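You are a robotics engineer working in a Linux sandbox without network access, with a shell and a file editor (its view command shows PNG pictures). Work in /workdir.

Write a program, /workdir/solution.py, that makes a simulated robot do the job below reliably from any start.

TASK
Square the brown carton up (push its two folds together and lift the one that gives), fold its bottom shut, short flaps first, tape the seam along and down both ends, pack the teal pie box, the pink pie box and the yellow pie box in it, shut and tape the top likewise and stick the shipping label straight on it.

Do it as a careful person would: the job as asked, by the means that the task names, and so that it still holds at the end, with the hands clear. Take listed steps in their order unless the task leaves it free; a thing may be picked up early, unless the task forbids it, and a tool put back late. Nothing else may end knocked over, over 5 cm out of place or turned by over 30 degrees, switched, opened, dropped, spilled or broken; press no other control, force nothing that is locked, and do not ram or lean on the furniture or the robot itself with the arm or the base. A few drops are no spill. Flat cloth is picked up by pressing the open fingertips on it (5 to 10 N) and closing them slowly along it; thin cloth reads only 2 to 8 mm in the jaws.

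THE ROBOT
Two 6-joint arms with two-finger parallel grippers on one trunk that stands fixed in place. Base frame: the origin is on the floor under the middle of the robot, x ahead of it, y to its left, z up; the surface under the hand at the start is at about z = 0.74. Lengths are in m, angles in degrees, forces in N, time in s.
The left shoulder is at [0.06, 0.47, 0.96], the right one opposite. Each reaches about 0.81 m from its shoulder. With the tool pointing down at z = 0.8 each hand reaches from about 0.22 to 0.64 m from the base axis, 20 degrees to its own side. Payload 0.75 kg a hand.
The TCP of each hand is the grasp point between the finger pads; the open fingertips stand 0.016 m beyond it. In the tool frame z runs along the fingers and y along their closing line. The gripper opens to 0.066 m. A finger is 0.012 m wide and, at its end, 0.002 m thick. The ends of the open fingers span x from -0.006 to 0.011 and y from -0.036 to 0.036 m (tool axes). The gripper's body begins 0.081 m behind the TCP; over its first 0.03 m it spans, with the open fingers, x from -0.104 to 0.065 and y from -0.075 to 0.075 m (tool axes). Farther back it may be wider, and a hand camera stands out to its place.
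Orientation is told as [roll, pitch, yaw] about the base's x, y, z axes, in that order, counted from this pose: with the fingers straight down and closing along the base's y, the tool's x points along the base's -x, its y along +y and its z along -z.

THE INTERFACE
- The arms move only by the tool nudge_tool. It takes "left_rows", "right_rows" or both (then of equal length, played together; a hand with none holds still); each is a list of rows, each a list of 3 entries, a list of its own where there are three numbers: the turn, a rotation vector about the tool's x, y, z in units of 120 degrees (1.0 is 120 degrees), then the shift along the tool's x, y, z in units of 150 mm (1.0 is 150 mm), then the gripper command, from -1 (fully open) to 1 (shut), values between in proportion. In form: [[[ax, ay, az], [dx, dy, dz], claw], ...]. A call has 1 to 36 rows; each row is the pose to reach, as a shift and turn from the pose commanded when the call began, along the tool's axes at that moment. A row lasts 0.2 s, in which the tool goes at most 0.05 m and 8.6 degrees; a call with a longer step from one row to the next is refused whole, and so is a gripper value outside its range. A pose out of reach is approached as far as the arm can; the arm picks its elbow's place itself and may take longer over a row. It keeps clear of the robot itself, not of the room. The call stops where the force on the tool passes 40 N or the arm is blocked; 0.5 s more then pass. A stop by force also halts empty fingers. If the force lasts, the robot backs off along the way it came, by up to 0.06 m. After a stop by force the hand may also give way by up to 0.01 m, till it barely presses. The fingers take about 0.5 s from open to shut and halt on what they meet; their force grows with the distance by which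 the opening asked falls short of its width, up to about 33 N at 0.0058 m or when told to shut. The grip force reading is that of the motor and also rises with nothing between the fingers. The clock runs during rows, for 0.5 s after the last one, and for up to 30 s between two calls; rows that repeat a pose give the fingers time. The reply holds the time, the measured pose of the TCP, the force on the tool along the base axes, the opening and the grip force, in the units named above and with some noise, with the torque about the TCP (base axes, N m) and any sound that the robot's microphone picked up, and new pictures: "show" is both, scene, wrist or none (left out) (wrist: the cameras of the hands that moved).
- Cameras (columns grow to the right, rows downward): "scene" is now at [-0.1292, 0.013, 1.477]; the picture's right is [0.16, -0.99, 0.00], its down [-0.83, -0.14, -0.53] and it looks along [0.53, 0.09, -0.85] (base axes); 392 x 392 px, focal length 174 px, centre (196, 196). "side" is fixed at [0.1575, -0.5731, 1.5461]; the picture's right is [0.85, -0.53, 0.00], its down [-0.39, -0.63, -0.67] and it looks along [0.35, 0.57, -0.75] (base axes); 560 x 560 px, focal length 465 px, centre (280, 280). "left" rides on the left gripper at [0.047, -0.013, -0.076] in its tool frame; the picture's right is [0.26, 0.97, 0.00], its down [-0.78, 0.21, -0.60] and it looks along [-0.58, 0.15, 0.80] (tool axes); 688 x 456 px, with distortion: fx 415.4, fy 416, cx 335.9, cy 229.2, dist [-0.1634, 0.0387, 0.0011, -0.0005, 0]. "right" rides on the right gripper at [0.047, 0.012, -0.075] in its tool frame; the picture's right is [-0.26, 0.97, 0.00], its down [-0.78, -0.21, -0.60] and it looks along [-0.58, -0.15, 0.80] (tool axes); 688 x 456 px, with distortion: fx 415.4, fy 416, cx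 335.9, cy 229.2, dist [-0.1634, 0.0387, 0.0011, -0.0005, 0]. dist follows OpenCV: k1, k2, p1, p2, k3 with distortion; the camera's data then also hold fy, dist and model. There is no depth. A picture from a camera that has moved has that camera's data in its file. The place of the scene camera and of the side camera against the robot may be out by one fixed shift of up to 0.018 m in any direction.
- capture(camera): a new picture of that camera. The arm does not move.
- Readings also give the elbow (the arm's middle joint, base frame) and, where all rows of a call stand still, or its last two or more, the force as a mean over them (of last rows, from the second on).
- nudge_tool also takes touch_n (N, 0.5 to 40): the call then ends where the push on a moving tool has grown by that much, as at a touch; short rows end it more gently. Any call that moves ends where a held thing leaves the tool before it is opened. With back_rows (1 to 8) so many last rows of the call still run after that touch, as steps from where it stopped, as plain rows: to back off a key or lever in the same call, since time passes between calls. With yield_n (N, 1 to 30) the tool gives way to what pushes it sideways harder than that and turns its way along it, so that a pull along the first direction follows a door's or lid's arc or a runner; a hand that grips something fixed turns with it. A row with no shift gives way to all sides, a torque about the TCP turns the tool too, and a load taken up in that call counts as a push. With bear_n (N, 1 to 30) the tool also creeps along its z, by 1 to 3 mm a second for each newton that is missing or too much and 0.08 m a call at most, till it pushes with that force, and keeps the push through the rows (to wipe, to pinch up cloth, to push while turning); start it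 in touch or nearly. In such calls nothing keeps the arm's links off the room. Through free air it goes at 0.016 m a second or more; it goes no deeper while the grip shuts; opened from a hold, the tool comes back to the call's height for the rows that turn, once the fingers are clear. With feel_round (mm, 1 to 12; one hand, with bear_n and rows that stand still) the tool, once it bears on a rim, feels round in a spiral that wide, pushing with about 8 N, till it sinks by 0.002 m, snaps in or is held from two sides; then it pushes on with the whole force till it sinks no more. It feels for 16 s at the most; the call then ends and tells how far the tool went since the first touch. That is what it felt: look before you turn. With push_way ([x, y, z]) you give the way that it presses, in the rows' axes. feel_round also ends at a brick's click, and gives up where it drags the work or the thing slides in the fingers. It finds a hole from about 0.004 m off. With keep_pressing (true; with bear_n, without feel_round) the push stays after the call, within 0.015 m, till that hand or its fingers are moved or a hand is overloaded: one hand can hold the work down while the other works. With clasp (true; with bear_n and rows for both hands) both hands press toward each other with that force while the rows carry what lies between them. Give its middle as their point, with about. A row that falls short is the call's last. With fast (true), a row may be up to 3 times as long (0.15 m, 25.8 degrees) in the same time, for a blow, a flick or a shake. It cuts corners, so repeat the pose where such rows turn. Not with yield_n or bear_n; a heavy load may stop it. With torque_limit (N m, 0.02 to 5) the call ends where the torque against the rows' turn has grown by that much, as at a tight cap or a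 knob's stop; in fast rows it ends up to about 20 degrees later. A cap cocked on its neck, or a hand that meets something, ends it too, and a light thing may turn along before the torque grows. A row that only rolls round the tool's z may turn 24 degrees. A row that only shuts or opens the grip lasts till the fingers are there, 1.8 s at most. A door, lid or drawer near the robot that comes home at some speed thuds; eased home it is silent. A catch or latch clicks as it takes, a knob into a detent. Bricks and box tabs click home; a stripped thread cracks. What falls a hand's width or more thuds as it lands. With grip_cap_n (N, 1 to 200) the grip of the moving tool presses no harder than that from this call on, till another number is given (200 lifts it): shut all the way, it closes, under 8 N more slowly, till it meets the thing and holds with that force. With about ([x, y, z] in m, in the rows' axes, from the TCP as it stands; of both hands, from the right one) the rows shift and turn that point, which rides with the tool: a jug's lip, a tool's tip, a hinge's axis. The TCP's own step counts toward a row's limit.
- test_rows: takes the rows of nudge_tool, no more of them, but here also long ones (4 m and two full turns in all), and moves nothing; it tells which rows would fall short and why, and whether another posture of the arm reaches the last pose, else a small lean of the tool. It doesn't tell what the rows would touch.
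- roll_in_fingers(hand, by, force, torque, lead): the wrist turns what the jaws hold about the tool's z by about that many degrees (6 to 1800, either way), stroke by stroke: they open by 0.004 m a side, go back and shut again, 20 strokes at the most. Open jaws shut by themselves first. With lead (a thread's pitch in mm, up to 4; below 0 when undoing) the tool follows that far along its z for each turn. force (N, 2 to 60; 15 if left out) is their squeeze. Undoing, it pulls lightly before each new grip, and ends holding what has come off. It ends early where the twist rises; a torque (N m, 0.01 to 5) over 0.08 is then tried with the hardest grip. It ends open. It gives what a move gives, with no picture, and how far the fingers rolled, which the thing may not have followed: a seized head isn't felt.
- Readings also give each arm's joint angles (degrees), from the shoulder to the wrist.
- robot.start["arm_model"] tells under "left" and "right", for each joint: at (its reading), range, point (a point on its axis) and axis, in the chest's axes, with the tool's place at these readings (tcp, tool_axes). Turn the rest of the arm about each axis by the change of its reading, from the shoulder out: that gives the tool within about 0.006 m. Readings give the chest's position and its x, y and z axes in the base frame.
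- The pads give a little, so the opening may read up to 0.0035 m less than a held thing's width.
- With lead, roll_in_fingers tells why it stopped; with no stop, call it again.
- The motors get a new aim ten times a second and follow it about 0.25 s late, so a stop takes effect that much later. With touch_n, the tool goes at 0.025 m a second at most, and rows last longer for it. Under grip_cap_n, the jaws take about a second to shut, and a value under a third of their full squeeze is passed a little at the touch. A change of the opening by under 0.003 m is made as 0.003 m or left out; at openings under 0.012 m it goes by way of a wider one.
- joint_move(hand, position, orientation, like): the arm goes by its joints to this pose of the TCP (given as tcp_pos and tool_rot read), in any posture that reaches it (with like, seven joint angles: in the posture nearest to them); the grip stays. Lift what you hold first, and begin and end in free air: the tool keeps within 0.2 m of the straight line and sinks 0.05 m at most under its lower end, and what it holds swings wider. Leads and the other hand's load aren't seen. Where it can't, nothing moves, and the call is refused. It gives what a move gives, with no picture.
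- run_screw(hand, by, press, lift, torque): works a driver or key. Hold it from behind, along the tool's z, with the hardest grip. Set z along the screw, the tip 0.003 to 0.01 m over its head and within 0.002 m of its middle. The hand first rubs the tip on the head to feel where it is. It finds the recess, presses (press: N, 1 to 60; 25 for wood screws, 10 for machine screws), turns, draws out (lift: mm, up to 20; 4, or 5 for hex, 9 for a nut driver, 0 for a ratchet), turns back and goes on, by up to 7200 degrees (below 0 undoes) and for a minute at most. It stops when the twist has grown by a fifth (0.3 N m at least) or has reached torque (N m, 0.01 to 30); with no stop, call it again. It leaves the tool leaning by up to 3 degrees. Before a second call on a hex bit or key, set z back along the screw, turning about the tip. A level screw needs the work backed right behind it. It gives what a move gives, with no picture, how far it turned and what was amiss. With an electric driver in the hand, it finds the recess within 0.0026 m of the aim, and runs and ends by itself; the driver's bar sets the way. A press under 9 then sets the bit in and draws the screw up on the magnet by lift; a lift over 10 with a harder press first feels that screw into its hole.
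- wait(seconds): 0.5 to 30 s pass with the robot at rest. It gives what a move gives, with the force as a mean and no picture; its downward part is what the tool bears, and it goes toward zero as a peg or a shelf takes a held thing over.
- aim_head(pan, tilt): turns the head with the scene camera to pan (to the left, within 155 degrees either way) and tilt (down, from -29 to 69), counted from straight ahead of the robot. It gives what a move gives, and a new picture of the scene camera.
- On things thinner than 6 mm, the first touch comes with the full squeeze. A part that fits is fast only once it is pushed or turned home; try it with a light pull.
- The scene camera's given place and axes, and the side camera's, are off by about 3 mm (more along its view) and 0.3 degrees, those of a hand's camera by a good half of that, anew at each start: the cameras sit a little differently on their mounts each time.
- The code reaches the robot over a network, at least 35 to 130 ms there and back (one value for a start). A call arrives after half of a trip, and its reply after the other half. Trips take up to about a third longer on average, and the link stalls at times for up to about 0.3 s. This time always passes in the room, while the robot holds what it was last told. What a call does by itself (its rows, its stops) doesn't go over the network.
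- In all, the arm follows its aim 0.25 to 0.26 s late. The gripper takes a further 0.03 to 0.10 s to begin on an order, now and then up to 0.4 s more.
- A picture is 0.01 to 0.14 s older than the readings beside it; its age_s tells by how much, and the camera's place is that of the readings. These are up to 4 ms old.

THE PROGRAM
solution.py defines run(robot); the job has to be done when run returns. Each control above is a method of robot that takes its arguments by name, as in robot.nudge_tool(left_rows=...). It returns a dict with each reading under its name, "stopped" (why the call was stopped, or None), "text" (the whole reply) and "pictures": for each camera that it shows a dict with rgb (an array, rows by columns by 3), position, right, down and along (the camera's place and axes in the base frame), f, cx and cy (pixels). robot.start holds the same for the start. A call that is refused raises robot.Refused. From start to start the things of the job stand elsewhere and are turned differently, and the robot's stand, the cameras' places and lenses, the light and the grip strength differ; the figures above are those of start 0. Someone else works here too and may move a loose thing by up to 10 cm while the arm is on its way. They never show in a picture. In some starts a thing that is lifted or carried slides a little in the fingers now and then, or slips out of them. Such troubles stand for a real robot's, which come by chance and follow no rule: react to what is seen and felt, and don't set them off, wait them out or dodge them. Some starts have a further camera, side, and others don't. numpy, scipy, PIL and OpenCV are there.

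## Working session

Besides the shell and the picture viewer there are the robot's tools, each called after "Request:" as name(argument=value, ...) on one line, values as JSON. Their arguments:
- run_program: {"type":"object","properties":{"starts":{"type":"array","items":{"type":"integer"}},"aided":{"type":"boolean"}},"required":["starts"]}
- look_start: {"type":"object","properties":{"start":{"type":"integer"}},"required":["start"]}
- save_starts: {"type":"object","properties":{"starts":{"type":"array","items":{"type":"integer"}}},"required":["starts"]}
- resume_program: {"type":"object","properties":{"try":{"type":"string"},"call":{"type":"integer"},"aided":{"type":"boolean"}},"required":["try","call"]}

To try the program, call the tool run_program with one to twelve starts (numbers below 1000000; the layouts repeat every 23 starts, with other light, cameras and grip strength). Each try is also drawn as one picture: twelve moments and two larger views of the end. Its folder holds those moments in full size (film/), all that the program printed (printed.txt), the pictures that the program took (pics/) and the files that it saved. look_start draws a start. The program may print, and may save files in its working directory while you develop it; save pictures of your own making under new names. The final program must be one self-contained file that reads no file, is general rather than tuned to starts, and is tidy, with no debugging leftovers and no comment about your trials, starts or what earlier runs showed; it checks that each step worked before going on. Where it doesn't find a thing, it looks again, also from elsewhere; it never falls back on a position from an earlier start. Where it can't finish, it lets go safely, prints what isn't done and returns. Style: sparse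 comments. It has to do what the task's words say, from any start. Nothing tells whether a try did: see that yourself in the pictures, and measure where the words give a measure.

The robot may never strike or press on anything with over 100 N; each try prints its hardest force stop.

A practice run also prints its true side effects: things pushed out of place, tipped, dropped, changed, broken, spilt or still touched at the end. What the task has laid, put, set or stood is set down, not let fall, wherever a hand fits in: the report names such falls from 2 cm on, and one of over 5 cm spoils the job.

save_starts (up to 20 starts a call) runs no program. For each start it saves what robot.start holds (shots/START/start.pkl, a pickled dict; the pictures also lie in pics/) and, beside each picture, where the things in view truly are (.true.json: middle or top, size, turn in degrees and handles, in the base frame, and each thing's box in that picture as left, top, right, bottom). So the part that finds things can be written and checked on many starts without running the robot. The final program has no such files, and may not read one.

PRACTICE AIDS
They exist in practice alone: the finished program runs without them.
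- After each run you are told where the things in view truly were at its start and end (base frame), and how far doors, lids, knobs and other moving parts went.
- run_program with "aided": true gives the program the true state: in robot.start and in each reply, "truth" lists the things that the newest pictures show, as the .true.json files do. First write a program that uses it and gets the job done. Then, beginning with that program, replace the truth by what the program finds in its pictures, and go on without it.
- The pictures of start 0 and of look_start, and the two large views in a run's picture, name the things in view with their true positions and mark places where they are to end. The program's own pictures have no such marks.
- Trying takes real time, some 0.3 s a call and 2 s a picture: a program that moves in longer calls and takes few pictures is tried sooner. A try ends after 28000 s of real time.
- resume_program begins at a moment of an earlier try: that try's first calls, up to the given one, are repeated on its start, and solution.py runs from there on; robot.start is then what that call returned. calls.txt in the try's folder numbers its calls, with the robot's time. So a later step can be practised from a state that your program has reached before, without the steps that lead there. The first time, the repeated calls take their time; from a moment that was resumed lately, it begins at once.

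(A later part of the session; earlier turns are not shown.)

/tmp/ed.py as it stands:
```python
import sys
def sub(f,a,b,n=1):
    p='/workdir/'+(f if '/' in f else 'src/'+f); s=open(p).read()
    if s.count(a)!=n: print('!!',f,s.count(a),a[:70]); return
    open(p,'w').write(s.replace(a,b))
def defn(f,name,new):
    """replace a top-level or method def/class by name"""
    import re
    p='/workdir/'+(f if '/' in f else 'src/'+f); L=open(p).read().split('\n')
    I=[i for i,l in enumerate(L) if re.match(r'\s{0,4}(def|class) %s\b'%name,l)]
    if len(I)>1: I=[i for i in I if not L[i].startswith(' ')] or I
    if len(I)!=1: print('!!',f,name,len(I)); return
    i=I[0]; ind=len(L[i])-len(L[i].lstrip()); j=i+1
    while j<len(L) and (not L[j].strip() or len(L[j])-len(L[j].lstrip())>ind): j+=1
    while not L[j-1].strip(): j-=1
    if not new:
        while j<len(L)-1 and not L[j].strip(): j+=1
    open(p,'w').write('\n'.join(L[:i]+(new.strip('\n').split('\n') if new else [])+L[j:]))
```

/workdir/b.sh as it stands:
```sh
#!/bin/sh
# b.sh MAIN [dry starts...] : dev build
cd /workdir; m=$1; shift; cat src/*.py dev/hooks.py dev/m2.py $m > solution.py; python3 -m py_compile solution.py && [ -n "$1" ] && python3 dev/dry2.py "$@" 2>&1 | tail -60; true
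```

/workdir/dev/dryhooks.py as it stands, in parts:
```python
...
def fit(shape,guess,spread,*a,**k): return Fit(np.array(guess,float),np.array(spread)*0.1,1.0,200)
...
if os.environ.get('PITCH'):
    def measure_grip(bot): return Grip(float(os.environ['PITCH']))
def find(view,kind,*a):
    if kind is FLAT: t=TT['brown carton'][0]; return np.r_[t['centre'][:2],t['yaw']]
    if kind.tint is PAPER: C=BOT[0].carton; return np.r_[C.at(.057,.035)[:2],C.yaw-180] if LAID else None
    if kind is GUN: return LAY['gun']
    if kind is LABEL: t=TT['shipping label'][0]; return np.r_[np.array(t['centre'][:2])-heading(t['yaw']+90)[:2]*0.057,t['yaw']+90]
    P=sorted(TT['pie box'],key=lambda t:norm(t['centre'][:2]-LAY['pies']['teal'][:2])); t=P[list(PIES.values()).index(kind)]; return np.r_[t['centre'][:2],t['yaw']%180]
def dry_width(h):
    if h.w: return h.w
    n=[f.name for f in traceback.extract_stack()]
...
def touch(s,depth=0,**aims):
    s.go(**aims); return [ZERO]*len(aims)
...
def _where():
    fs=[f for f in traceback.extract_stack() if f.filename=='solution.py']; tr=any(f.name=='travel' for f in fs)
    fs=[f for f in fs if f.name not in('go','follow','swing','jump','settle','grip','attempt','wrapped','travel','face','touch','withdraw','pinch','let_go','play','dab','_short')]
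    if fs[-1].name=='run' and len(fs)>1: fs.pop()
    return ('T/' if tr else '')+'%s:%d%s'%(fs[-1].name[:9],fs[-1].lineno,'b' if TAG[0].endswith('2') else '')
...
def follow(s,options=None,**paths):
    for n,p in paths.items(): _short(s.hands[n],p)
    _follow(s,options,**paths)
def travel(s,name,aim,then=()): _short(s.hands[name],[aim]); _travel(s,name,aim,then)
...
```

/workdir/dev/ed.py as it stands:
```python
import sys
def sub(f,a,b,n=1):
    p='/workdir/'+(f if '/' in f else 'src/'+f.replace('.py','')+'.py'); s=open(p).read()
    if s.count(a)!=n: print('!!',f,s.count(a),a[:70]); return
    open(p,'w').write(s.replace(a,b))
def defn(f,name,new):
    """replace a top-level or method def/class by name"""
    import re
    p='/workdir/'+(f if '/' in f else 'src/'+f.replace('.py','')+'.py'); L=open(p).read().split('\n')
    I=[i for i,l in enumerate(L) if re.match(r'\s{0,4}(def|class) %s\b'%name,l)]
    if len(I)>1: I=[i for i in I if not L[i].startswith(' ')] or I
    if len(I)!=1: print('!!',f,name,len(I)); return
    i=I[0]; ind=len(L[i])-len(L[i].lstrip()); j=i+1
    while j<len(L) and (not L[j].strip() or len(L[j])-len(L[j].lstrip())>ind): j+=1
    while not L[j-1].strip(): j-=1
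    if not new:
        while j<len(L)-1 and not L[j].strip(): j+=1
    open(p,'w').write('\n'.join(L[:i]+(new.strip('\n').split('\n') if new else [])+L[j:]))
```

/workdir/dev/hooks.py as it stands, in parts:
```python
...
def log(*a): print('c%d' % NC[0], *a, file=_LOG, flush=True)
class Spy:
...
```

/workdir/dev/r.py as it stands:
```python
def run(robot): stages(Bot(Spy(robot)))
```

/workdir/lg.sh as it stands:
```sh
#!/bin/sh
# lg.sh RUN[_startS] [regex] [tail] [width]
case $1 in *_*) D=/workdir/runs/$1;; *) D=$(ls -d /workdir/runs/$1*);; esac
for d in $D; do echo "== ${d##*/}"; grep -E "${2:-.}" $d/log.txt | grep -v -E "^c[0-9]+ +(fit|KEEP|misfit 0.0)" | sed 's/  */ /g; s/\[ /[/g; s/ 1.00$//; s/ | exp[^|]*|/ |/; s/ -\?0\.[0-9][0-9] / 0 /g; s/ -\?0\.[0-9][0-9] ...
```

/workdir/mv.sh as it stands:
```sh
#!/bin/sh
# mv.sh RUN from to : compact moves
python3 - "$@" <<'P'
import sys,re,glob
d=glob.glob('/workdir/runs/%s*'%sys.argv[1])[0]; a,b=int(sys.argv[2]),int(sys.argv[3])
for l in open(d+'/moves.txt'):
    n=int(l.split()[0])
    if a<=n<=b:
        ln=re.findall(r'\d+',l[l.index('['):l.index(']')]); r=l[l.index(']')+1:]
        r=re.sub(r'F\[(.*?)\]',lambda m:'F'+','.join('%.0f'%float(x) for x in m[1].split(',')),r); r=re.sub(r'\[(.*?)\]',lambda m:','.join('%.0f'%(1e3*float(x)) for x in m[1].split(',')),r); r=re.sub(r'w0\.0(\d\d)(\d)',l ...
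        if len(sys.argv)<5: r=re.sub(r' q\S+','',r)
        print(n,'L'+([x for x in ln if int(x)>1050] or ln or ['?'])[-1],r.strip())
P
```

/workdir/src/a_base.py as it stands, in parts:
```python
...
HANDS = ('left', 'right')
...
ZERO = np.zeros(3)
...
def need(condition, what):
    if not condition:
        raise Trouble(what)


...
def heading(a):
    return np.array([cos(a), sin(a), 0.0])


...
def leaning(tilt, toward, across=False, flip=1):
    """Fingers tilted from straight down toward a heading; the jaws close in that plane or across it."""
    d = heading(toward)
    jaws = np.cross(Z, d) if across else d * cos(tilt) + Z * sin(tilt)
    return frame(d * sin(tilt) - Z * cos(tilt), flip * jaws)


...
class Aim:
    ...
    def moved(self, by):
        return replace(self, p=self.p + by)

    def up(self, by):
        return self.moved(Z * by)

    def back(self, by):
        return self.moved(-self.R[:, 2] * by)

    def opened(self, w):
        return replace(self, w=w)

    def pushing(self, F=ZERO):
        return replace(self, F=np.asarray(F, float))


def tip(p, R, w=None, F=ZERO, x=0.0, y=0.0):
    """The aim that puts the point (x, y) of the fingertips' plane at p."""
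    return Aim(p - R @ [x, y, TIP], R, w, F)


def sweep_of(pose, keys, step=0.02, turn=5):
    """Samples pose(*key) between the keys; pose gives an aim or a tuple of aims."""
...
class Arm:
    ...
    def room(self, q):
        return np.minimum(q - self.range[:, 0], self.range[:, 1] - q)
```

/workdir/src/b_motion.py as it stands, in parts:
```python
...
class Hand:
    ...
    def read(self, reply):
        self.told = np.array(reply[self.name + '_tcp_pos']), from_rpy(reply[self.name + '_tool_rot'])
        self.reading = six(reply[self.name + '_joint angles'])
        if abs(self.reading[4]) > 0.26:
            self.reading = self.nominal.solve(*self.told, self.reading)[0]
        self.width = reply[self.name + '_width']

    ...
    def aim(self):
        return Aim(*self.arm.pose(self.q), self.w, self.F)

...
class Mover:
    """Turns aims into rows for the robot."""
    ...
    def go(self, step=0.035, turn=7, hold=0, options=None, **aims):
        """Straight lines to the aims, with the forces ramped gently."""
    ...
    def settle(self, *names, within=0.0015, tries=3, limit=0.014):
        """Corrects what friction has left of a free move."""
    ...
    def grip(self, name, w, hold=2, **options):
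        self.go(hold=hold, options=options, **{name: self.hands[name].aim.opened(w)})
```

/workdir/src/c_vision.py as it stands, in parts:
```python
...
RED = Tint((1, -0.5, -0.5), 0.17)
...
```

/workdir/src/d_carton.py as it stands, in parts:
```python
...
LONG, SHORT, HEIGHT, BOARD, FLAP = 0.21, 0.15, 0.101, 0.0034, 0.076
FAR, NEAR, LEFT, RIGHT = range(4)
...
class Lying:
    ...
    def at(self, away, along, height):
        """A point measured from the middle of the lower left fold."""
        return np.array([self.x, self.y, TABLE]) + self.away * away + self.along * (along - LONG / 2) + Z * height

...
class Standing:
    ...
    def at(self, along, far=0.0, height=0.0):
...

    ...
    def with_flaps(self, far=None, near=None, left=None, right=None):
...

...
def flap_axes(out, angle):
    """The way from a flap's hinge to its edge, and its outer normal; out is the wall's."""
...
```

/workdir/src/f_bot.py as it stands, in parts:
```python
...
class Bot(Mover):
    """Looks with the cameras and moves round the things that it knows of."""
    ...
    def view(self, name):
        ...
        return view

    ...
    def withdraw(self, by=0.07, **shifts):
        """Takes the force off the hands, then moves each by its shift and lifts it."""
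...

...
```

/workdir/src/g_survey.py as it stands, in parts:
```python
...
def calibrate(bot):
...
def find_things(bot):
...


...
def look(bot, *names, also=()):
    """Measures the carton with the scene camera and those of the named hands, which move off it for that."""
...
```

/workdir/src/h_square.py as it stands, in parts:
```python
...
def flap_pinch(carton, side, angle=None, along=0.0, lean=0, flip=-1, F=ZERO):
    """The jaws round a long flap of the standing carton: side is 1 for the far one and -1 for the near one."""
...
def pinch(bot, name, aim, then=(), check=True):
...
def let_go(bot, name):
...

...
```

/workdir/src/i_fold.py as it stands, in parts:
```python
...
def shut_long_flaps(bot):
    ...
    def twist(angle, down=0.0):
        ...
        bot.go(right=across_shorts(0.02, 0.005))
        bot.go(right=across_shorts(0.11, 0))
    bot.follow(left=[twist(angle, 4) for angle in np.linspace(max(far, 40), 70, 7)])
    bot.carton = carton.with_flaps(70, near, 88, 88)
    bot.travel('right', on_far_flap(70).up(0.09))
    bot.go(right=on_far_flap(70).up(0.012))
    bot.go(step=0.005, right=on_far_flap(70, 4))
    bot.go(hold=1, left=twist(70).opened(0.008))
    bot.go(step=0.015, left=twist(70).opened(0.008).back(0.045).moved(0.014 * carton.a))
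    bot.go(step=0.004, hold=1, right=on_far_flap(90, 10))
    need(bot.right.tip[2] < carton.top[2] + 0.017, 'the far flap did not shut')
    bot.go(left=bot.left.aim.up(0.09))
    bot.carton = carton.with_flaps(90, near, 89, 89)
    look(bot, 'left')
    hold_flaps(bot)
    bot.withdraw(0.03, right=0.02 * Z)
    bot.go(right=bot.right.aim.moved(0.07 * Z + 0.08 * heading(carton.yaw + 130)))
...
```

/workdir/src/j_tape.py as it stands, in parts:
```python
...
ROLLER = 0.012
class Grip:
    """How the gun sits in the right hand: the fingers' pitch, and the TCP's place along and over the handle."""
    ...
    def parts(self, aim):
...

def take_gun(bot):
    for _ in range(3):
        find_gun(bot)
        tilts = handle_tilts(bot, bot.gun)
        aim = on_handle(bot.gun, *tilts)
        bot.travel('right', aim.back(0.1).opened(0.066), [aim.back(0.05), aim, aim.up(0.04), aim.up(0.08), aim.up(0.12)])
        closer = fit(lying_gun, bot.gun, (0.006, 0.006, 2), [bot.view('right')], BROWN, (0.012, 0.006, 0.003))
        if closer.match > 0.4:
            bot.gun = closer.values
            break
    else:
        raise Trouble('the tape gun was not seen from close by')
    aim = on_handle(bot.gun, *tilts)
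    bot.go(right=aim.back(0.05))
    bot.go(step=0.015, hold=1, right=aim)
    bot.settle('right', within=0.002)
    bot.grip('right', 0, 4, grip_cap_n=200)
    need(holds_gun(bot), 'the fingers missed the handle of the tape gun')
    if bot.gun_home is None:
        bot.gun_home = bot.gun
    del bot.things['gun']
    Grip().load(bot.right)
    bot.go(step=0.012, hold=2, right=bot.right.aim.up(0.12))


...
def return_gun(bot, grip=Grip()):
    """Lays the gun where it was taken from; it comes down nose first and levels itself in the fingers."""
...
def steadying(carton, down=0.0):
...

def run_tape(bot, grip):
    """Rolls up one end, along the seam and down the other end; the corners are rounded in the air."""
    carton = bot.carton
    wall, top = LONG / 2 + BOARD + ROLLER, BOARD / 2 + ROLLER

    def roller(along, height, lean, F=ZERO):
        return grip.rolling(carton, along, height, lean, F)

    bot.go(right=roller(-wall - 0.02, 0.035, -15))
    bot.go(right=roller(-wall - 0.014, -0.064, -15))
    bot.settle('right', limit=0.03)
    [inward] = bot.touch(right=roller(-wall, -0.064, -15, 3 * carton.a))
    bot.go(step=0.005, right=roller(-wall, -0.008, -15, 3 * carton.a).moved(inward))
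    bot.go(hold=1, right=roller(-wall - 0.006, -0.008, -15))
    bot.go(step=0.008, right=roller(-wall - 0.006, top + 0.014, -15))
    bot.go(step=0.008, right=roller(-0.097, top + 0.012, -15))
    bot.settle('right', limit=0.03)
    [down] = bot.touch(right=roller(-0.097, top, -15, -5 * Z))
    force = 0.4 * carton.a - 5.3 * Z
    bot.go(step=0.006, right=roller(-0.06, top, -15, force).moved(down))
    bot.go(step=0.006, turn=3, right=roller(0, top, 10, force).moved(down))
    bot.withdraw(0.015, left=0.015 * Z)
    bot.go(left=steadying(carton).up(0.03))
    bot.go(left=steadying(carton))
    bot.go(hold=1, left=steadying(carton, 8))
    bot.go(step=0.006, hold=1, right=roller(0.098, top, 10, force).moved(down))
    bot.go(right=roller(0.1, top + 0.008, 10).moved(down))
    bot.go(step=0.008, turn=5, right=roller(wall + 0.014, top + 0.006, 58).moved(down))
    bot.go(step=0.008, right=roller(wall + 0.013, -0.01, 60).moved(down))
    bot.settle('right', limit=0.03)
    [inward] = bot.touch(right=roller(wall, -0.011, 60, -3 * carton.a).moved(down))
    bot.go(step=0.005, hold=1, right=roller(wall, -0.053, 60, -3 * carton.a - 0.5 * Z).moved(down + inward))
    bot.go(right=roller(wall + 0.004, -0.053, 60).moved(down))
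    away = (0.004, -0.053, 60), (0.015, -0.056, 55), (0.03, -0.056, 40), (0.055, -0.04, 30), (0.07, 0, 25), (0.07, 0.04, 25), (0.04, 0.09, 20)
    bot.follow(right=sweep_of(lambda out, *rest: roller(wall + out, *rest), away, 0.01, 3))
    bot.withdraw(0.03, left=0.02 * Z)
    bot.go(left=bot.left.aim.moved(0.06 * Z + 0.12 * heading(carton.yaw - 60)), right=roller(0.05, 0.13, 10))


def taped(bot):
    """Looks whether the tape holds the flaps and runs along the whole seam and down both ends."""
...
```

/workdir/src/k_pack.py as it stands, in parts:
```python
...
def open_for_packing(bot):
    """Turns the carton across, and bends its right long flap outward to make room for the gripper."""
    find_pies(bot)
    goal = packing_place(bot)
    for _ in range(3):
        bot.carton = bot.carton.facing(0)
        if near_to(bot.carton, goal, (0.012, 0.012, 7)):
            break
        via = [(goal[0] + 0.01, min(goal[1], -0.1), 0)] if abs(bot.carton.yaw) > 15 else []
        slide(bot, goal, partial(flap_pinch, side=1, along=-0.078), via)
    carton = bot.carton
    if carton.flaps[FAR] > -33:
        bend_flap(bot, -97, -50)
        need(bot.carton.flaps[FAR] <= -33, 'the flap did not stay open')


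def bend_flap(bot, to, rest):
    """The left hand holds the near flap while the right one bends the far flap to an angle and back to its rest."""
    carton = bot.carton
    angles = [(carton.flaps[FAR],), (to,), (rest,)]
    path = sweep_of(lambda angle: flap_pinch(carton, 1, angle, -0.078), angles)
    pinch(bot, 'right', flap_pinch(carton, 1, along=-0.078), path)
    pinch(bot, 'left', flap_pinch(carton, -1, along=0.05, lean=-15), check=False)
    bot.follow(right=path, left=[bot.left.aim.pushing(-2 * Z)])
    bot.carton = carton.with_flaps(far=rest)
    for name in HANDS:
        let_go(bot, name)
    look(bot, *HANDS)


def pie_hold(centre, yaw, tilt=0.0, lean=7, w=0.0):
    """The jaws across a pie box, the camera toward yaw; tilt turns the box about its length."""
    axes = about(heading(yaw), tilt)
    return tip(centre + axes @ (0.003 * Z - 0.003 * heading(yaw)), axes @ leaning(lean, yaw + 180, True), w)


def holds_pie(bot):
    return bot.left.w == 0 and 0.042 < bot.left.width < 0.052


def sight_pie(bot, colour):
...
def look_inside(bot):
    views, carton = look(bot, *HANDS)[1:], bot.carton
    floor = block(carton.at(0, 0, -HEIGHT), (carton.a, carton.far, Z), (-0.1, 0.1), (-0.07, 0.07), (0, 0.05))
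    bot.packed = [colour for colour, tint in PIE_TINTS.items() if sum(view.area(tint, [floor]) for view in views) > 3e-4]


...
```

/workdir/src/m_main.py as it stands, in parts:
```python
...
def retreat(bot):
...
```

```bash
cd /workdir && sed -n 258,260p runs/078_start1/calls.txt | cut -c1-300; ls runs/078_start1; cat dev/guns.py | head -20; sed -n 120,200p dev/hooks.py; cat dev/m2.py; cat dev/dry2.py
```

```text
258 425.9 s nudge_tool
259 428.1 s nudge_tool
260 434.7 s nudge_tool
bottom_shorts.state
bring_to_work.state
calibrate.state
calls.txt
film
film.png
find_things.state
log.txt
moves.txt
open_for_packing.state
pack_pies.state
pics
printed.txt
ready_top.state
shut_tape.state
solution.py
square_up.state
top_shorts.state
turn_back.state
turn_over.state
v
exec(open('/workdir/dev/lib.py').read())
b=state('076_start20','calibrate'); h=b.right; h.offset*=0; h.q=h.posture(AWAY['right'])
LAY=pickle.load(open('/workdir/dev/layouts.pkl','rb'))
for s in range(23):
    g=LAY[s]['gun']; t=handle_tilts(b,g); aim=on_handle(g,*t); A=[aim.back(.1),aim.back(0.05), aim, aim.up(0.04), aim.up(0.08), aim.up(0.12)]
    q=h.posture(A[0],A); Q=[]
    for a in A: q=h.arm.solve(a.p,a.R,q)[0]; Q.append(np.degrees(q[3:]).round().astype(int))
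    print(s,np.round(g,2),t,'%.2f'%h.ease(A),Q[0],Q[2],Q[-1])
NAMES = 'calibrate find_things square_up turn_over fold_bottom_shorts bring_to_work shut_and_tape turn_back open_for_packing pack_pies ready_top fold_top_shorts stick_label'.split()
class Stop(BaseException): pass
LASTSTAGE = [None]; TROUBLES = [0, 99]; SKIP = [0]
def _wrap(name, f):
    def wrapped(bot):
        n = name.replace('fold_', '').replace('_and_', '_') + ('2' if len(bot.packed) == 3 and name in ('bring_to_work', 'shut_and_tape') else ''); TAG[0] = n; c = NC[0]
        f(bot)
        if NC[0] > c: keep(bot, n)
        if n == LASTSTAGE[0]: raise Stop
    return wrapped
for _n in NAMES: globals()[_n] = _wrap(_n, globals()[_n])
_retreat = retreat
def retreat(bot):
    import sys; e = sys.exc_info()[1]
    log('TROUBLE', TAG[0], str(e)[:110], [f.lineno for f in traceback.extract_tb(e.__traceback__) if f.lineno > 1050 and f.name not in ('attempt', 'wrapped')]); TROUBLES[0] += 1
    if not DRY:
        for c in ('scene', 'side'):
            try: bot.robot.capture(camera=c)
            except Exception: pass
    if DRY or TROUBLES[0] >= TROUBLES[1]: raise Stop
    _retreat(bot)
def stages(bot, phase=0, last=None, troubles=3, skip=0):
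    LASTSTAGE[0] = last; TROUBLES[1] = troubles; P = dict(list(phases().items())[phase:]); k = next(iter(P)); P[k] = P[k][skip:]
    try: work(bot, P)
    except Stop: pass
    except Exception: log(traceback.format_exc())
# dry run of solution.py with an ideal robot and perception that returns what is expected
import pickle,sys,os,numpy as np,traceback,time
sys.path.insert(0,'/workdir/dev'); from truths import truths
src=open('/workdir/solution.py').read(); D='/tmp/dry'+(sys.argv[1:] or ['0'])[0]; os.makedirs(D,exist_ok=True); os.chdir(D)
LAY=pickle.load(open('/workdir/dev/layouts.pkl','rb'))
def one(s):
    st=pickle.load(open('/workdir/shots/%d/start.pkl'%s,'rb')); G={'DRY':True}; exec(compile(src,'solution.py','exec'),G); T=truths(s); B=[]; out=[]
    G.update(LAY=LAY[s],TT=T,OUT=out); exec(open('/workdir/dev/dryhooks.py').read(),G)
    class Fake:
        class Refused(Exception): pass
        def __init__(f): f.start=st; f.d=dict(st,text='',stopped=None)
        def move(f,**k):
            d=f.d=dict(f.d)
            for h,b in G['BOT'][0].hands.items():
                q=b.q-b.offset; p,R=b.nominal.pose(q); d[h+'_tcp_pos']=p.tolist(); d[h+'_tool_rot']=G['to_rpy'](R).tolist(); d[h+'_joint angles']=np.degrees(np.insert(q,2,0)).tolist(); d[h+'_width']=G['dry_width'](b)
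            d['text']=G['dry_text'](); return d
        nudge_tool=joint_move=wait=move
        def capture(f,camera): return st
        def aim_head(f,pan,tilt): return f.d
    t=time.time(); G['run'](Fake()); L=open('log.txt').read().split('\n')
    print(s,'c%d'%G['NC'][0],' | '.join(G['dry_report']()+[l[:200] for l in L if 'TROUBLE' in l or 'NOTE' in l]))
    if any('Traceback' in l for l in L): print('\n'.join(L[-9:])); sys.exit()
for s in sys.argv[1:] or range(23): one(int(s))
```

```bash
cd /workdir && cat > /tmp/e.py <<'E'
exec(open('/workdir/dev/ed.py').read())
sub('k_pack',"for view in views) > 3e-4]","for view in views) > 1.5e-4]")
defn('j_tape','measure_grip','''def measure_grip(bot):
    """The gun may swing in the fingers as it is lifted; the cameras tell where it has come to rest."""
    views = [bot.view('right'), bot.view('scene')]
    views[0].hidden *= 0
    found = max((fit(lambda values: Grip(*values).parts(bot.right.now), Grip(pitch).values, (8, 0.008, 0.006), views, RED,
                     (0.03, 0.015, 0.008, 0.004, 0.002)) for pitch in (44, 24)), key=lambda found: found.match)
    need(found.match > 0.35 and 8 < found.values[0] < 66, 'the tape gun sits badly in the fingers')
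    return Grip(*found.values)
''')
defn('j_tape','run_tape','''def run_tape(bot, grip):
    """Rolls up one end, along the seam and down the other end; the corners are rounded in the air."""
    carton = bot.carton
    wall, top = LONG / 2 + BOARD + ROLLER, BOARD / 2 + ROLLER
    roller, push = partial(grip.rolling, carton), 4.2 * carton.a
    more = max(0, 35 - grip.values[0])  # keeps the wrist off its straight posture

    def brace(F=ZERO):
        bot.go(left=bot.left.aim.pushing(bot.left.F * Z - 0.4 * F))

    def press_end(aim):
        """The gun gives in the fingers, so it is pressed on twice."""
        bot.settle('right', limit=0.03)
        brace(aim.F)
        [first] = bot.touch(right=aim)
        [second] = bot.touch(0.002, right=aim.moved(first))
        return first + second

    bot.go(right=roller(-wall - 0.02, 0.035, -15))
    bot.go(right=roller(-wall - 0.014, -0.064, -15))
    inward = press_end(roller(-wall, -0.064, -15, push))
    bot.go(step=0.005, right=roller(-wall, -0.009, -15, push).moved(inward))
    bot.go(hold=1, right=roller(-wall - 0.006, -0.008, -15))
    brace()
    bot.go(step=0.008, right=roller(-wall - 0.006, top + 0.014, -15))
    bot.go(step=0.008, right=roller(-0.097, top + 0.012, more - 15))
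    bot.settle('right', limit=0.03)
    [down] = bot.touch(right=roller(-0.097, top, more - 15, -5 * Z))
    force = 0.4 * carton.a - 5.3 * Z
    bot.go(step=0.006, right=roller(-0.06, top, more - 15, force).moved(down))
    bot.go(step=0.006, turn=3, right=roller(0, top, 10 + more / 2, force).moved(down))
    bot.withdraw(0.015, left=0.015 * Z)
    bot.go(left=steadying(carton).up(0.03))
    bot.go(left=steadying(carton))
    bot.go(hold=1, left=steadying(carton, 8))
    bot.go(step=0.006, hold=1, right=roller(0.098, top, 10 + more / 2, force).moved(down))
    bot.go(right=roller(0.1, top + 0.008, 10 + more / 2).moved(down))
    bot.go(step=0.008, turn=5, right=roller(wall + 0.014, top + 0.006, 58).moved(down))
    bot.go(step=0.008, right=roller(wall + 0.013, -0.012, 60).moved(down))
    inward = press_end(roller(wall, -0.013, 60, -push).moved(down))
    bot.go(step=0.005, hold=1, right=roller(wall, -0.055, 60, -push - 0.5 * Z).moved(down + inward))
    bot.go(right=roller(wall + 0.004, -0.054, 60).moved(down))
    brace()
    away = [(0.004, -0.054, 60), (0.015, -0.056, 55), (0.03, -0.056, 40), (0.055, -0.04, 30), (0.07, 0, 25),
            (0.07, 0.04, 25 + more / 2), (0.04, 0.09, 20 + more)]
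    bot.follow(right=sweep_of(lambda out, *rest: roller(wall + out, *rest), away, 0.01, 3))
    bot.withdraw(0.03, left=0.02 * Z)
    bot.go(left=bot.left.aim.moved(0.06 * Z + 0.12 * heading(carton.yaw - 60)), right=roller(0.05, 0.13, 10 + more))
''')
E
python3 /tmp/e.py; ./lg.sh 078_start3 'TROUBLE|REFUS|label|on top' 14 200; ./lg.sh 078_start2 'TROUBLE|STOP' 14 200; grep -n "REFUSED" runs/078_start3/log.txt | head -2; cat dev/dryhooks.py | head -80
```

```text
== 078_start3
c648 look stick_label s0.81 | got 390 -107 152 92 88 90 89 89 | true 391 -108 152 93 90 90 90 90
c653 look stick_label s0.81 | got 391 -107 152 92 88 88 89 89 | true 391 -108 152 93 90 90 90 90
c653 find label None m0.32 | err None
c655 find label None m0.29 | err None
c657 find label None m0.37 | err None
c659 find label None m0.11 | err None
c659 TROUBLE stick_label the label was not found [2250, 2172, 1181, 1172]
c666 look stick_label s0.72 | got 391 -108 152 92 88 88 89 89 | true 391 -108 152 93 90 90 90 90
c671 look stick_label s0.77 | got 391 -108 152 92 88 88 89 89 | true 391 -108 152 93 90 90 90 90
c671 find label None m0.25 | err None
c673 find label None m0.31 | err None
c675 find label None m0.38 | err None
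c677 find label None m0.42 | err None
c677 TROUBLE stick_label the label was not found [2250, 2172, 1181, 1172]
== 078_start2
c546 STOP row 3 (left hand): the force on the tool passed its limit at 40 N (the readings are from after the stop)
c546 TROUBLE shut_tape2 a move was stopped: row 3 (left hand): the force on the tool passed its limit at 40 N (the readings [1941, 1755]
c591 STOP row 3 (left hand): the force on the tool passed its limit at 40 N (the readings are from after the stop)
c591 TROUBLE shut_tape2 a move was stopped: row 3 (left hand): the force on the tool passed its limit at 40 N (the readings [1941, 1755]
106:c640 REFUSED joint_move it found no way there; nothing moved
import traceback
BOT=[None]; WORST={}
_init=Bot.__init__
def __init__(s,r): _init(s,r); BOT[0]=s
Bot.__init__=__init__
View.balance=lambda s,w:None
def table_white(v): return 1
def table_edge(v): return LAY['edge']
def fit(shape,guess,spread,*a,**k): return Fit(np.array(guess,float),np.array(spread)*0.1,1.0,200)
def misfit(*a): return 0
shifted=misfit
def scan_flaps(v,c,e): return c
import os
if os.environ.get('PITCH'):
    def measure_grip(bot): return Grip(float(os.environ['PITCH']))
def find(view,kind,*a):
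    if kind is FLAT: t=TT['brown carton'][0]; return np.r_[t['centre'][:2],t['yaw']]
    if kind.tint is PAPER: C=BOT[0].carton; return np.r_[C.at(.057,.035)[:2],C.yaw-180] if LAID else None
    if kind is GUN: return LAY['gun']
    if kind is LABEL: t=TT['shipping label'][0]; return np.r_[np.array(t['centre'][:2])-heading(t['yaw']+90)[:2]*0.057,t['yaw']+90]
    P=sorted(TT['pie box'],key=lambda t:norm(t['centre'][:2]-LAY['pies']['teal'][:2])); t=P[list(PIES.values()).index(kind)]; return np.r_[t['centre'][:2],t['yaw']%180]
def dry_width(h):
    if h.w: return h.w
    n=[f.name for f in traceback.extract_stack()]
    return 0.022 if 'take_gun' in n or h.weight>1.5 else 0.047 if 'pack_pie' in n else 0.0023
def touch(s,depth=0,**aims):
    s.go(**aims); return [ZERO]*len(aims)
Bot.touch=touch
def dry_text(): return ''
def _where():
    fs=[f for f in traceback.extract_stack() if f.filename=='solution.py']; tr=any(f.name=='travel' for f in fs)
    fs=[f for f in fs if f.name not in('go','follow','swing','jump','settle','grip','attempt','wrapped','travel','face','touch','withdraw','pinch','let_go','play','dab','_short')]
    if fs[-1].name=='run' and len(fs)>1: fs.pop()
    return ('T/' if tr else '')+'%s:%d%s'%(fs[-1].name[:9],fs[-1].lineno,'b' if TAG[0].endswith('2') else '')
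def _check(bot,paths):
    w=_where(); n=max(map(len,paths.values())); first=True
    def bad(k,v,lim):
        if v<lim: WORST.setdefault(w,{})[k]=min(WORST.get(w,{}).get(k,9),v)
    for i in sorted({*range(0,n,2),n-1}):
        B={}
        for name,h in bot.hands.items():
            q,wd,_=paths[name][min(i,len(paths[name])-1)] if name in paths else (h.q,None,0); old=h.w; h.w=old if wd is None else wd; ld=h.load; h.load=ld[:0]; B[name]=h.balls(q); h.w=old; h.load=ld
            if name not in paths: continue
            bad(name[0]+'lim%d'%(h.arm.room(q).argmin()+1),h.arm.room(q).min(),0.08); bad(name[0]+'sing',abs(q[4]),0.1)
            for k,t in bot.things.items(): bad(name[0]+':'+k,clearance(B[name],t),-0.006 if k=='table' else 0.004)
            if bot.carton and (w.startswith('T/') or 'pie' in w or 'take_lab' in w) and i: bad(name[0]+':carton',clearance(B[name],bot.carton.parts()),0.008 if w[0]=='T' else 0.002)
        (a,r),(b,s)=B.values(); bad('arms',(np.linalg.norm(a[::2,None]-b[::2],axis=-1)-r[::2,None]-s[::2]).min(),0.02)
_run=Mover.run; _jump=Mover.jump
def _r(s,paths,**o): _check(s,paths); _run(s,paths,**o)
def _j(s,h,q):
    ok=WORST.copy(); _check(s,{h.name:[(v,None,0) for v in np.linspace(h.q,q,16)]}); WORST.get(_where(),{}).pop(h.name[0]+'sing',0); _jump(s,h,q)
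Mover.run=_r; Mover.jump=_j
def dry_report(): return [k+' '+' '.join('%s %.0f'%(a,b*1e3) for a,b in v.items()) for k,v in WORST.items() if v]

def _short(h,aims):
    w=_where()
    for a in aims:
        d=norm(h.arm.pose(h.arm.solve(a.p,a.R,h.q)[0])[0]-a.p)
        if d>0.0015: WORST.setdefault(w,{})[h.name[0]+'short']=max(WORST.get(w,{}).get(h.name[0]+'short',0),d)
_follow=Mover.follow; _travel=Bot.travel
def follow(s,options=None,**paths):
    for n,p in paths.items(): _short(s.hands[n],p)
    _follow(s,options,**paths)
def travel(s,name,aim,then=()): _short(s.hands[name],[aim]); _travel(s,name,aim,then)
Mover.follow=follow; Bot.travel=travel

View.stripe=lambda *a:True
DONE=[]
_pack_pie=pack_pie
def pack_pie(bot,c): _pack_pie(bot,c); DONE.append(PIE_TINTS[c])
View.area=lambda s,t,p: float(t in DONE)
LAID=[]
_lay=lay_label
def lay_label(*a): _lay(*a); LAID.append(1)
```

```bash
cd /workdir && ./mv.sh 078_start2 541 547 q; ./mv.sh 078_start3 632 641 q; sed -n '636,641p' runs/078_start3/calls.txt; for s in 5 19; do n=$(grep -E "1755" runs/078_start$s/moves.txt | tail -1 | cut -d' ' -f1); ./mv.sh 078_start$s $((n-2)) $((n+1)) q; done; grep -l REFUSED runs/0[67]*/log.txt
```

```text
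541 L1749 r 447,-125,893 F2,1,3 w0 q35,47,51,18,94,-119
542 L1750 r 447,-126,878 F3,2,10 w0 q35,47,53,17,92,-120
543 L1751 l 326,-43,848 F-0,4,-0 w9 q82,61,58,-73,84,-135
544 L1752 l 295,-42,854 F2,-16,-8 w9 q85,59,60,-72,86,-134
545 L1753 r 449,-128,862 F3,-1,28 w0 q35,48,55,17,90,-120
546 L1755 l 295,-35,852 F-1,4,1 w9 q85,59,61,-71,87,-138
632 L2190 l 517,57,985 F7,-11,-3 w0 q58,38,77,-86,59,-164
633 L1077 r 326,-252,1085 F2,3,0 w66 q35,-6,92,7,89,-42
636 L1077 l 489,83,1104 F7,-10,-0 w0 q60,24,77,-81,65,-175
637 L1077 l 481,355,1015 F9,-5,0 w0 q30,8,95,-36,71,-59
638 L1077 l 402,424,991 F8,-2,0 w0 q12,-2,106,-8,74,10
639 L1077 l 437,20,1181 F-4,7,-2 w0 q48,7,96,151,15,-97
636 1062.4 s nudge_tool
637 1070.1 s nudge_tool
638 1075.1 s nudge_tool
639 1079.4 s nudge_tool
640 1079.5 s capture
641 1079.6 s capture
557 L1752 l 289,-31,867 F9,-21,-13 w10 q86,59,62,-75,91,-132
558 L1753 r 438,-120,861 F-6,-3,22 w0 q35,48,57,20,89,-121
559 L1755 l 267,-41,964 F0,-0,-5 w9 q88,49,61,-75,94,-143
560 L1077 l 331,45,1082 F2,-2,-4 w66 q57,32,39,2,106,-24
571 L1752 l 288,-45,870 F2,-14,-7 w9 q86,60,60,-77,90,-135
572 L1753 r 443,-125,866 F-2,-3,22 w0 q34,49,55,22,91,-121
573 L1755 l 288,-47,958 F-1,-2,-4 w9 q86,51,60,-77,92,-144
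574 L1077 l 356,43,1079 F5,-8,3 w66 q55,38,29,1,110,-27
runs/075_start10/log.txt
runs/075_start15/log.txt
runs/075_start19/log.txt
runs/076_start19/log.txt
runs/076_start20/log.txt
runs/078_start3/log.txt
```

```bash
cd /workdir && ls runs/078_start2/pics | grep -v -E "left|right|json" | tail -22 | tr '\n' ' '; ./lg.sh 078_start2 'look (bring_to_work2|shut_tape2|top_sh)' 6 130;  ./lg.sh 078_start5 'look (bring_to_work2|shut_tape2|top_sh)' 4 130; ./mv.sh 078_start2 533 540 q;
```

```text
559_scene.png 563_scene.png 584_scene.png 585_side.png 597_scene.png 601_scene.png 612_scene.png 616_scene.png 629_scene.png 630_side.png 643_scene.png 648_scene.png 665_scene.png 679_scene.png 694_scene.png 695_scene.png 741_scene.png 748_scene.png 762_scene.png 765_scene.png 786_scene.png 813_scene.png == 078_start2
c524 look top_shorts s0.89,0.89 | got 395 -113 151 92 2 -10 60 64 | true 394 -113 151 93 0 -8 66 64
c562 look shut_tape2 s-0.25,0.70,0.91,-0.46,0.51,0.90,0.88,0.90,0.45,0.90,0.67,0.91 | got 426 -69 128 92 32 -8 89 89 | true 425 -6
c608 look shut_tape2 s0.83,0.89 | got 396 -113 146 92 50 -10 89 89 | true 395 -113 146 93 50 -8 89 85
c629 look shut_tape2 s0.91 | got 394 -111 145 93 90 -8 89 89 | true 393 -109 145 93 90 -8 90 90
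c643 look shut_tape2 s0.96 | got 392 -107 145 93 90 90 89 89 | true 393 -109 145 93 90 90 90 90
c705 look shut_tape2 s0.88 | got 395 -109 145 93 90 90 89 89 | true 393 -109 145 93 90 90 90 90
== 078_start5
c538 look top_shorts s0.87 | got 393 -112 151 92 0 -8 64 64 | true 393 -111 151 93 0 -9 66 65
c562 look shut_tape2 s0.89 | got 392 -104 147 92 90 -8 89 89 | true 392 -104 147 93 90 -9 90 90
c576 look shut_tape2 s0.95 | got 392 -102 147 93 88 90 89 89 | true 392 -104 147 93 90 88 90 90
c638 look shut_tape2 s0.90 | got 395 -105 147 92 88 90 89 89 | true 392 -104 147 92 90 90 90 90
533 L1077 r 360,-84,976 F-9,-5,-1 w0 q36,31,72,44,89,-43
534 L1741 r 358,-86,897 F1,2,3 w0 q35,36,79,46,81,-52
535 L1742 r 357,-88,828 F2,1,10 w0 q36,43,81,46,75,-58
536 L1743 l 330,-28,877 F-0,9,4 w2 q78,43,77,-64,64,-113
537 L1744 r 352,-94,866 F9,7,-6 w0 q35,38,83,46,78,-57
538 L1745 r 353,-97,956 F0,1,-5 w0 q35,30,79,45,86,-47
539 L1746 l 326,-44,850 F-1,10,8 w2 q82,60,58,-73,83,-135
540 L1077 r 447,-123,969 F-14,-9,-4 w0 q35,46,38,19,108,-113
```

```bash
cd /workdir && python3 - <<'E'
import cv2,numpy as np
a=cv2.imread('runs/078_start2/pics/584_scene.png'); b=cv2.imread('runs/078_start2/pics/585_side.png')
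a=cv2.resize(a[170:392,60:330],None,fx=2.2,fy=2.2,interpolation=cv2.INTER_CUBIC); b=cv2.resize(b[170:392,0:270],None,fx=2.2,fy=2.2,interpolation=cv2.INTER_CUBIC)
cv2.imwrite('/tmp/m.png',np.clip(np.hstack([a,b])*1.3,0,255).astype(np.uint8))
E
```

```text
(no output)
```

View /tmp/m.png

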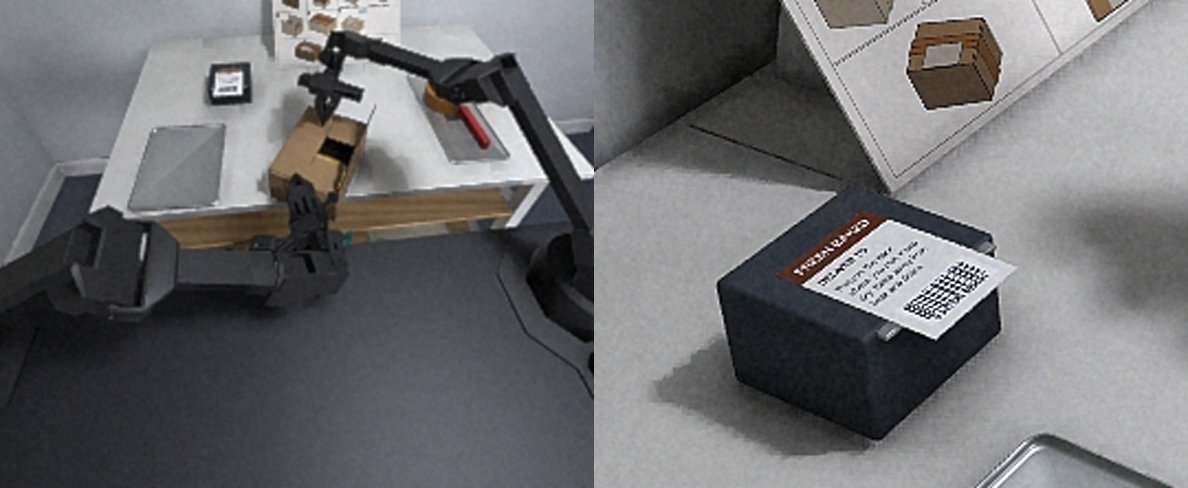

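```bash
cd /workdir && cat > /tmp/e.py <<'E'
exec(open('/workdir/dev/ed.py').read())
sub('i_fold',"bot.go(step=0.015, left=twist(70).opened(0.008).back(0.045).moved(0.014 * carton.a))",
 "bot.go(step=0.012, hold=1, left=twist(70).opened(0.008).moved(0.046 * carton.a - 0.047 * carton.far + 0.016 * Z))")
sub('k_pack','''        need(bot.carton.flaps[FAR] <= -33, 'the flap did not stay open')
''','''        need(bot.carton.flaps[FAR] <= -33, 'the flap did not stay open')
    if bot.carton.flaps[LEFT] > 6:
        raise_short(bot)
        need(bot.carton.flaps[LEFT] <= 8, 'a short flap leans into the carton')


def raise_short(bot):
    """The right hand holds the far flap while the left one pushes the left short flap back upright."""
    carton = bot.carton

    def push(angle, gap=0.0, force=0.0):
        edge, normal = flap_axes(carton.a, angle)
        spot = carton.at(LONG / 2, -0.01, -0.004) + edge * 0.05 - normal * (0.004 + gap)
        return tip(spot, leaning(30, carton.yaw - 20, True), 0, normal * force)

    pinch(bot, 'right', flap_pinch(carton, 1, along=-0.078))
    start = push(carton.flaps[LEFT], 0.022)
    bot.travel('left', start.back(0.06).up(0.02), [start, push(-25)])
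    bot.go(step=0.015, left=start)
    bot.follow(left=[push(angle, force=2) for angle in np.linspace(carton.flaps[LEFT], -24, 12)],
               right=[bot.right.aim.pushing(-carton.a * force - 2 * Z) for force in (0, 0.7, 1.4, 2)])
    bot.go(step=0.01, left=push(0, 0.02), right=bot.right.aim.pushing())
    bot.carton = carton.with_flaps(left=0)
    bot.withdraw(left=ZERO)
    let_go(bot, 'right')
    look(bot, *HANDS)
''')
E
python3 /tmp/e.py
cat >> dev/dryhooks.py <<'E'
_swing=Mover.swing
def swing(s,h,q,w=None):
    if len(h.load) and h.q[4]*q[4]<0: log('NOTE crossing with load',_where(),np.degrees(h.q[3:]).round(),np.degrees(q[3:]).round())
    if os.environ.get('SW') and len(h.load) and h.weight==0: log('NOTE',*np.degrees(q).round().astype(int),'r%.0f'%(1e3*s.room(h,q)))
    _swing(s,h,q,w)
Mover.swing=swing
if os.environ.get('BENT'):
    _bf=bend_flap
    def bend_flap(bot,to,rest):
        _bf(bot,to,rest)
        if to<0: bot.carton=bot.carton.with_flaps(left=float(os.environ['BENT']))
E
export OMP_NUM_THREADS=1; ./b.sh dev/r.py; (BENT=14 PITCH=24 SW=1 python3 dev/dry2.py 3 > /tmp/o1 &  BENT=30 PITCH=12 SW=1 python3 dev/dry2.py 1 > /tmp/o2; wait); cat /tmp/o1 /tmp/o2
```

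```text
Trouble: the right hand cannot reach its place.
3 c575 shut_long:1751 rshort 12 | take_gun:1831 r:gun -11 | run_tape:1921 arms 18 | take_pie:2106 l:teal -16 l:pink -16 l:yellow -16 | shut_long:1755b l:robot -2 | take_gun:1831b r:gun -11 | run_tape:1921b arms 18 | c569 GUN TROUBLE the right hand cannot reach its place | c575 TROUBLE shut_tape2 the right hand cannot reach its place [1965, 1924]
Trouble: the right hand cannot reach its place.
1 c273 shut_long:1751 rshort 12 | take_gun:1831 r:gun -11 | run_tape:1921 arms 12 | c266 GUN TROUBLE the right hand cannot reach its place | c273 TROUBLE shut_tape the right hand cannot reach its place [1965, 1924]
```

```bash
cd /workdir && cat > /tmp/e.py <<'E'
exec(open('/workdir/dev/ed.py').read())
import re
p='/workdir/src/j_tape.py'; s=open(p).read()
s=s.replace("    more = max(0, 35 - grip.values[0])  # keeps the wrist off its straight posture\n","").replace("more - 15","-15").replace(" + more / 2","").replace(" + more","")
open(p,'w').write(s)
sub('j_tape','def take_gun(bot):','def take_gun(bot, squeeze):\n    """Lifts the gun with a grip that lets its nose swing down, which keeps the wrist bent while taping."""')
sub('j_tape',"bot.grip('right', 0, 4, grip_cap_n=200)","bot.grip('right', 0, 4, grip_cap_n=squeeze)")
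sub('j_tape',"    bot.go(step=0.012, hold=2, right=bot.right.aim.up(0.12))\n","    bot.go(step=0.012, hold=4, right=bot.right.aim.up(0.12))\n    bot.grip('right', 0, 2, grip_cap_n=200)\n")
E
python3 /tmp/e.py; cat > dev/t.py <<'E'
def run(robot):
    bot = Bot(Spy(robot)); calibrate(bot); find_things(bot)
    for cap in (200, 27, 23, 19, 15):
        try:
            take_gun(bot, cap); f = LAST[0]['right_grasp_force']; QUIET[0] = 1; g = measure_grip(bot); log('CAP', cap, f, bot.right.width, np.round(g.values, 4))
            return_gun(bot, g)
        except Trouble as e: log('CAP', cap, e); retreat(bot)
E
./b.sh dev/t.py
```

```text
(no output)
```

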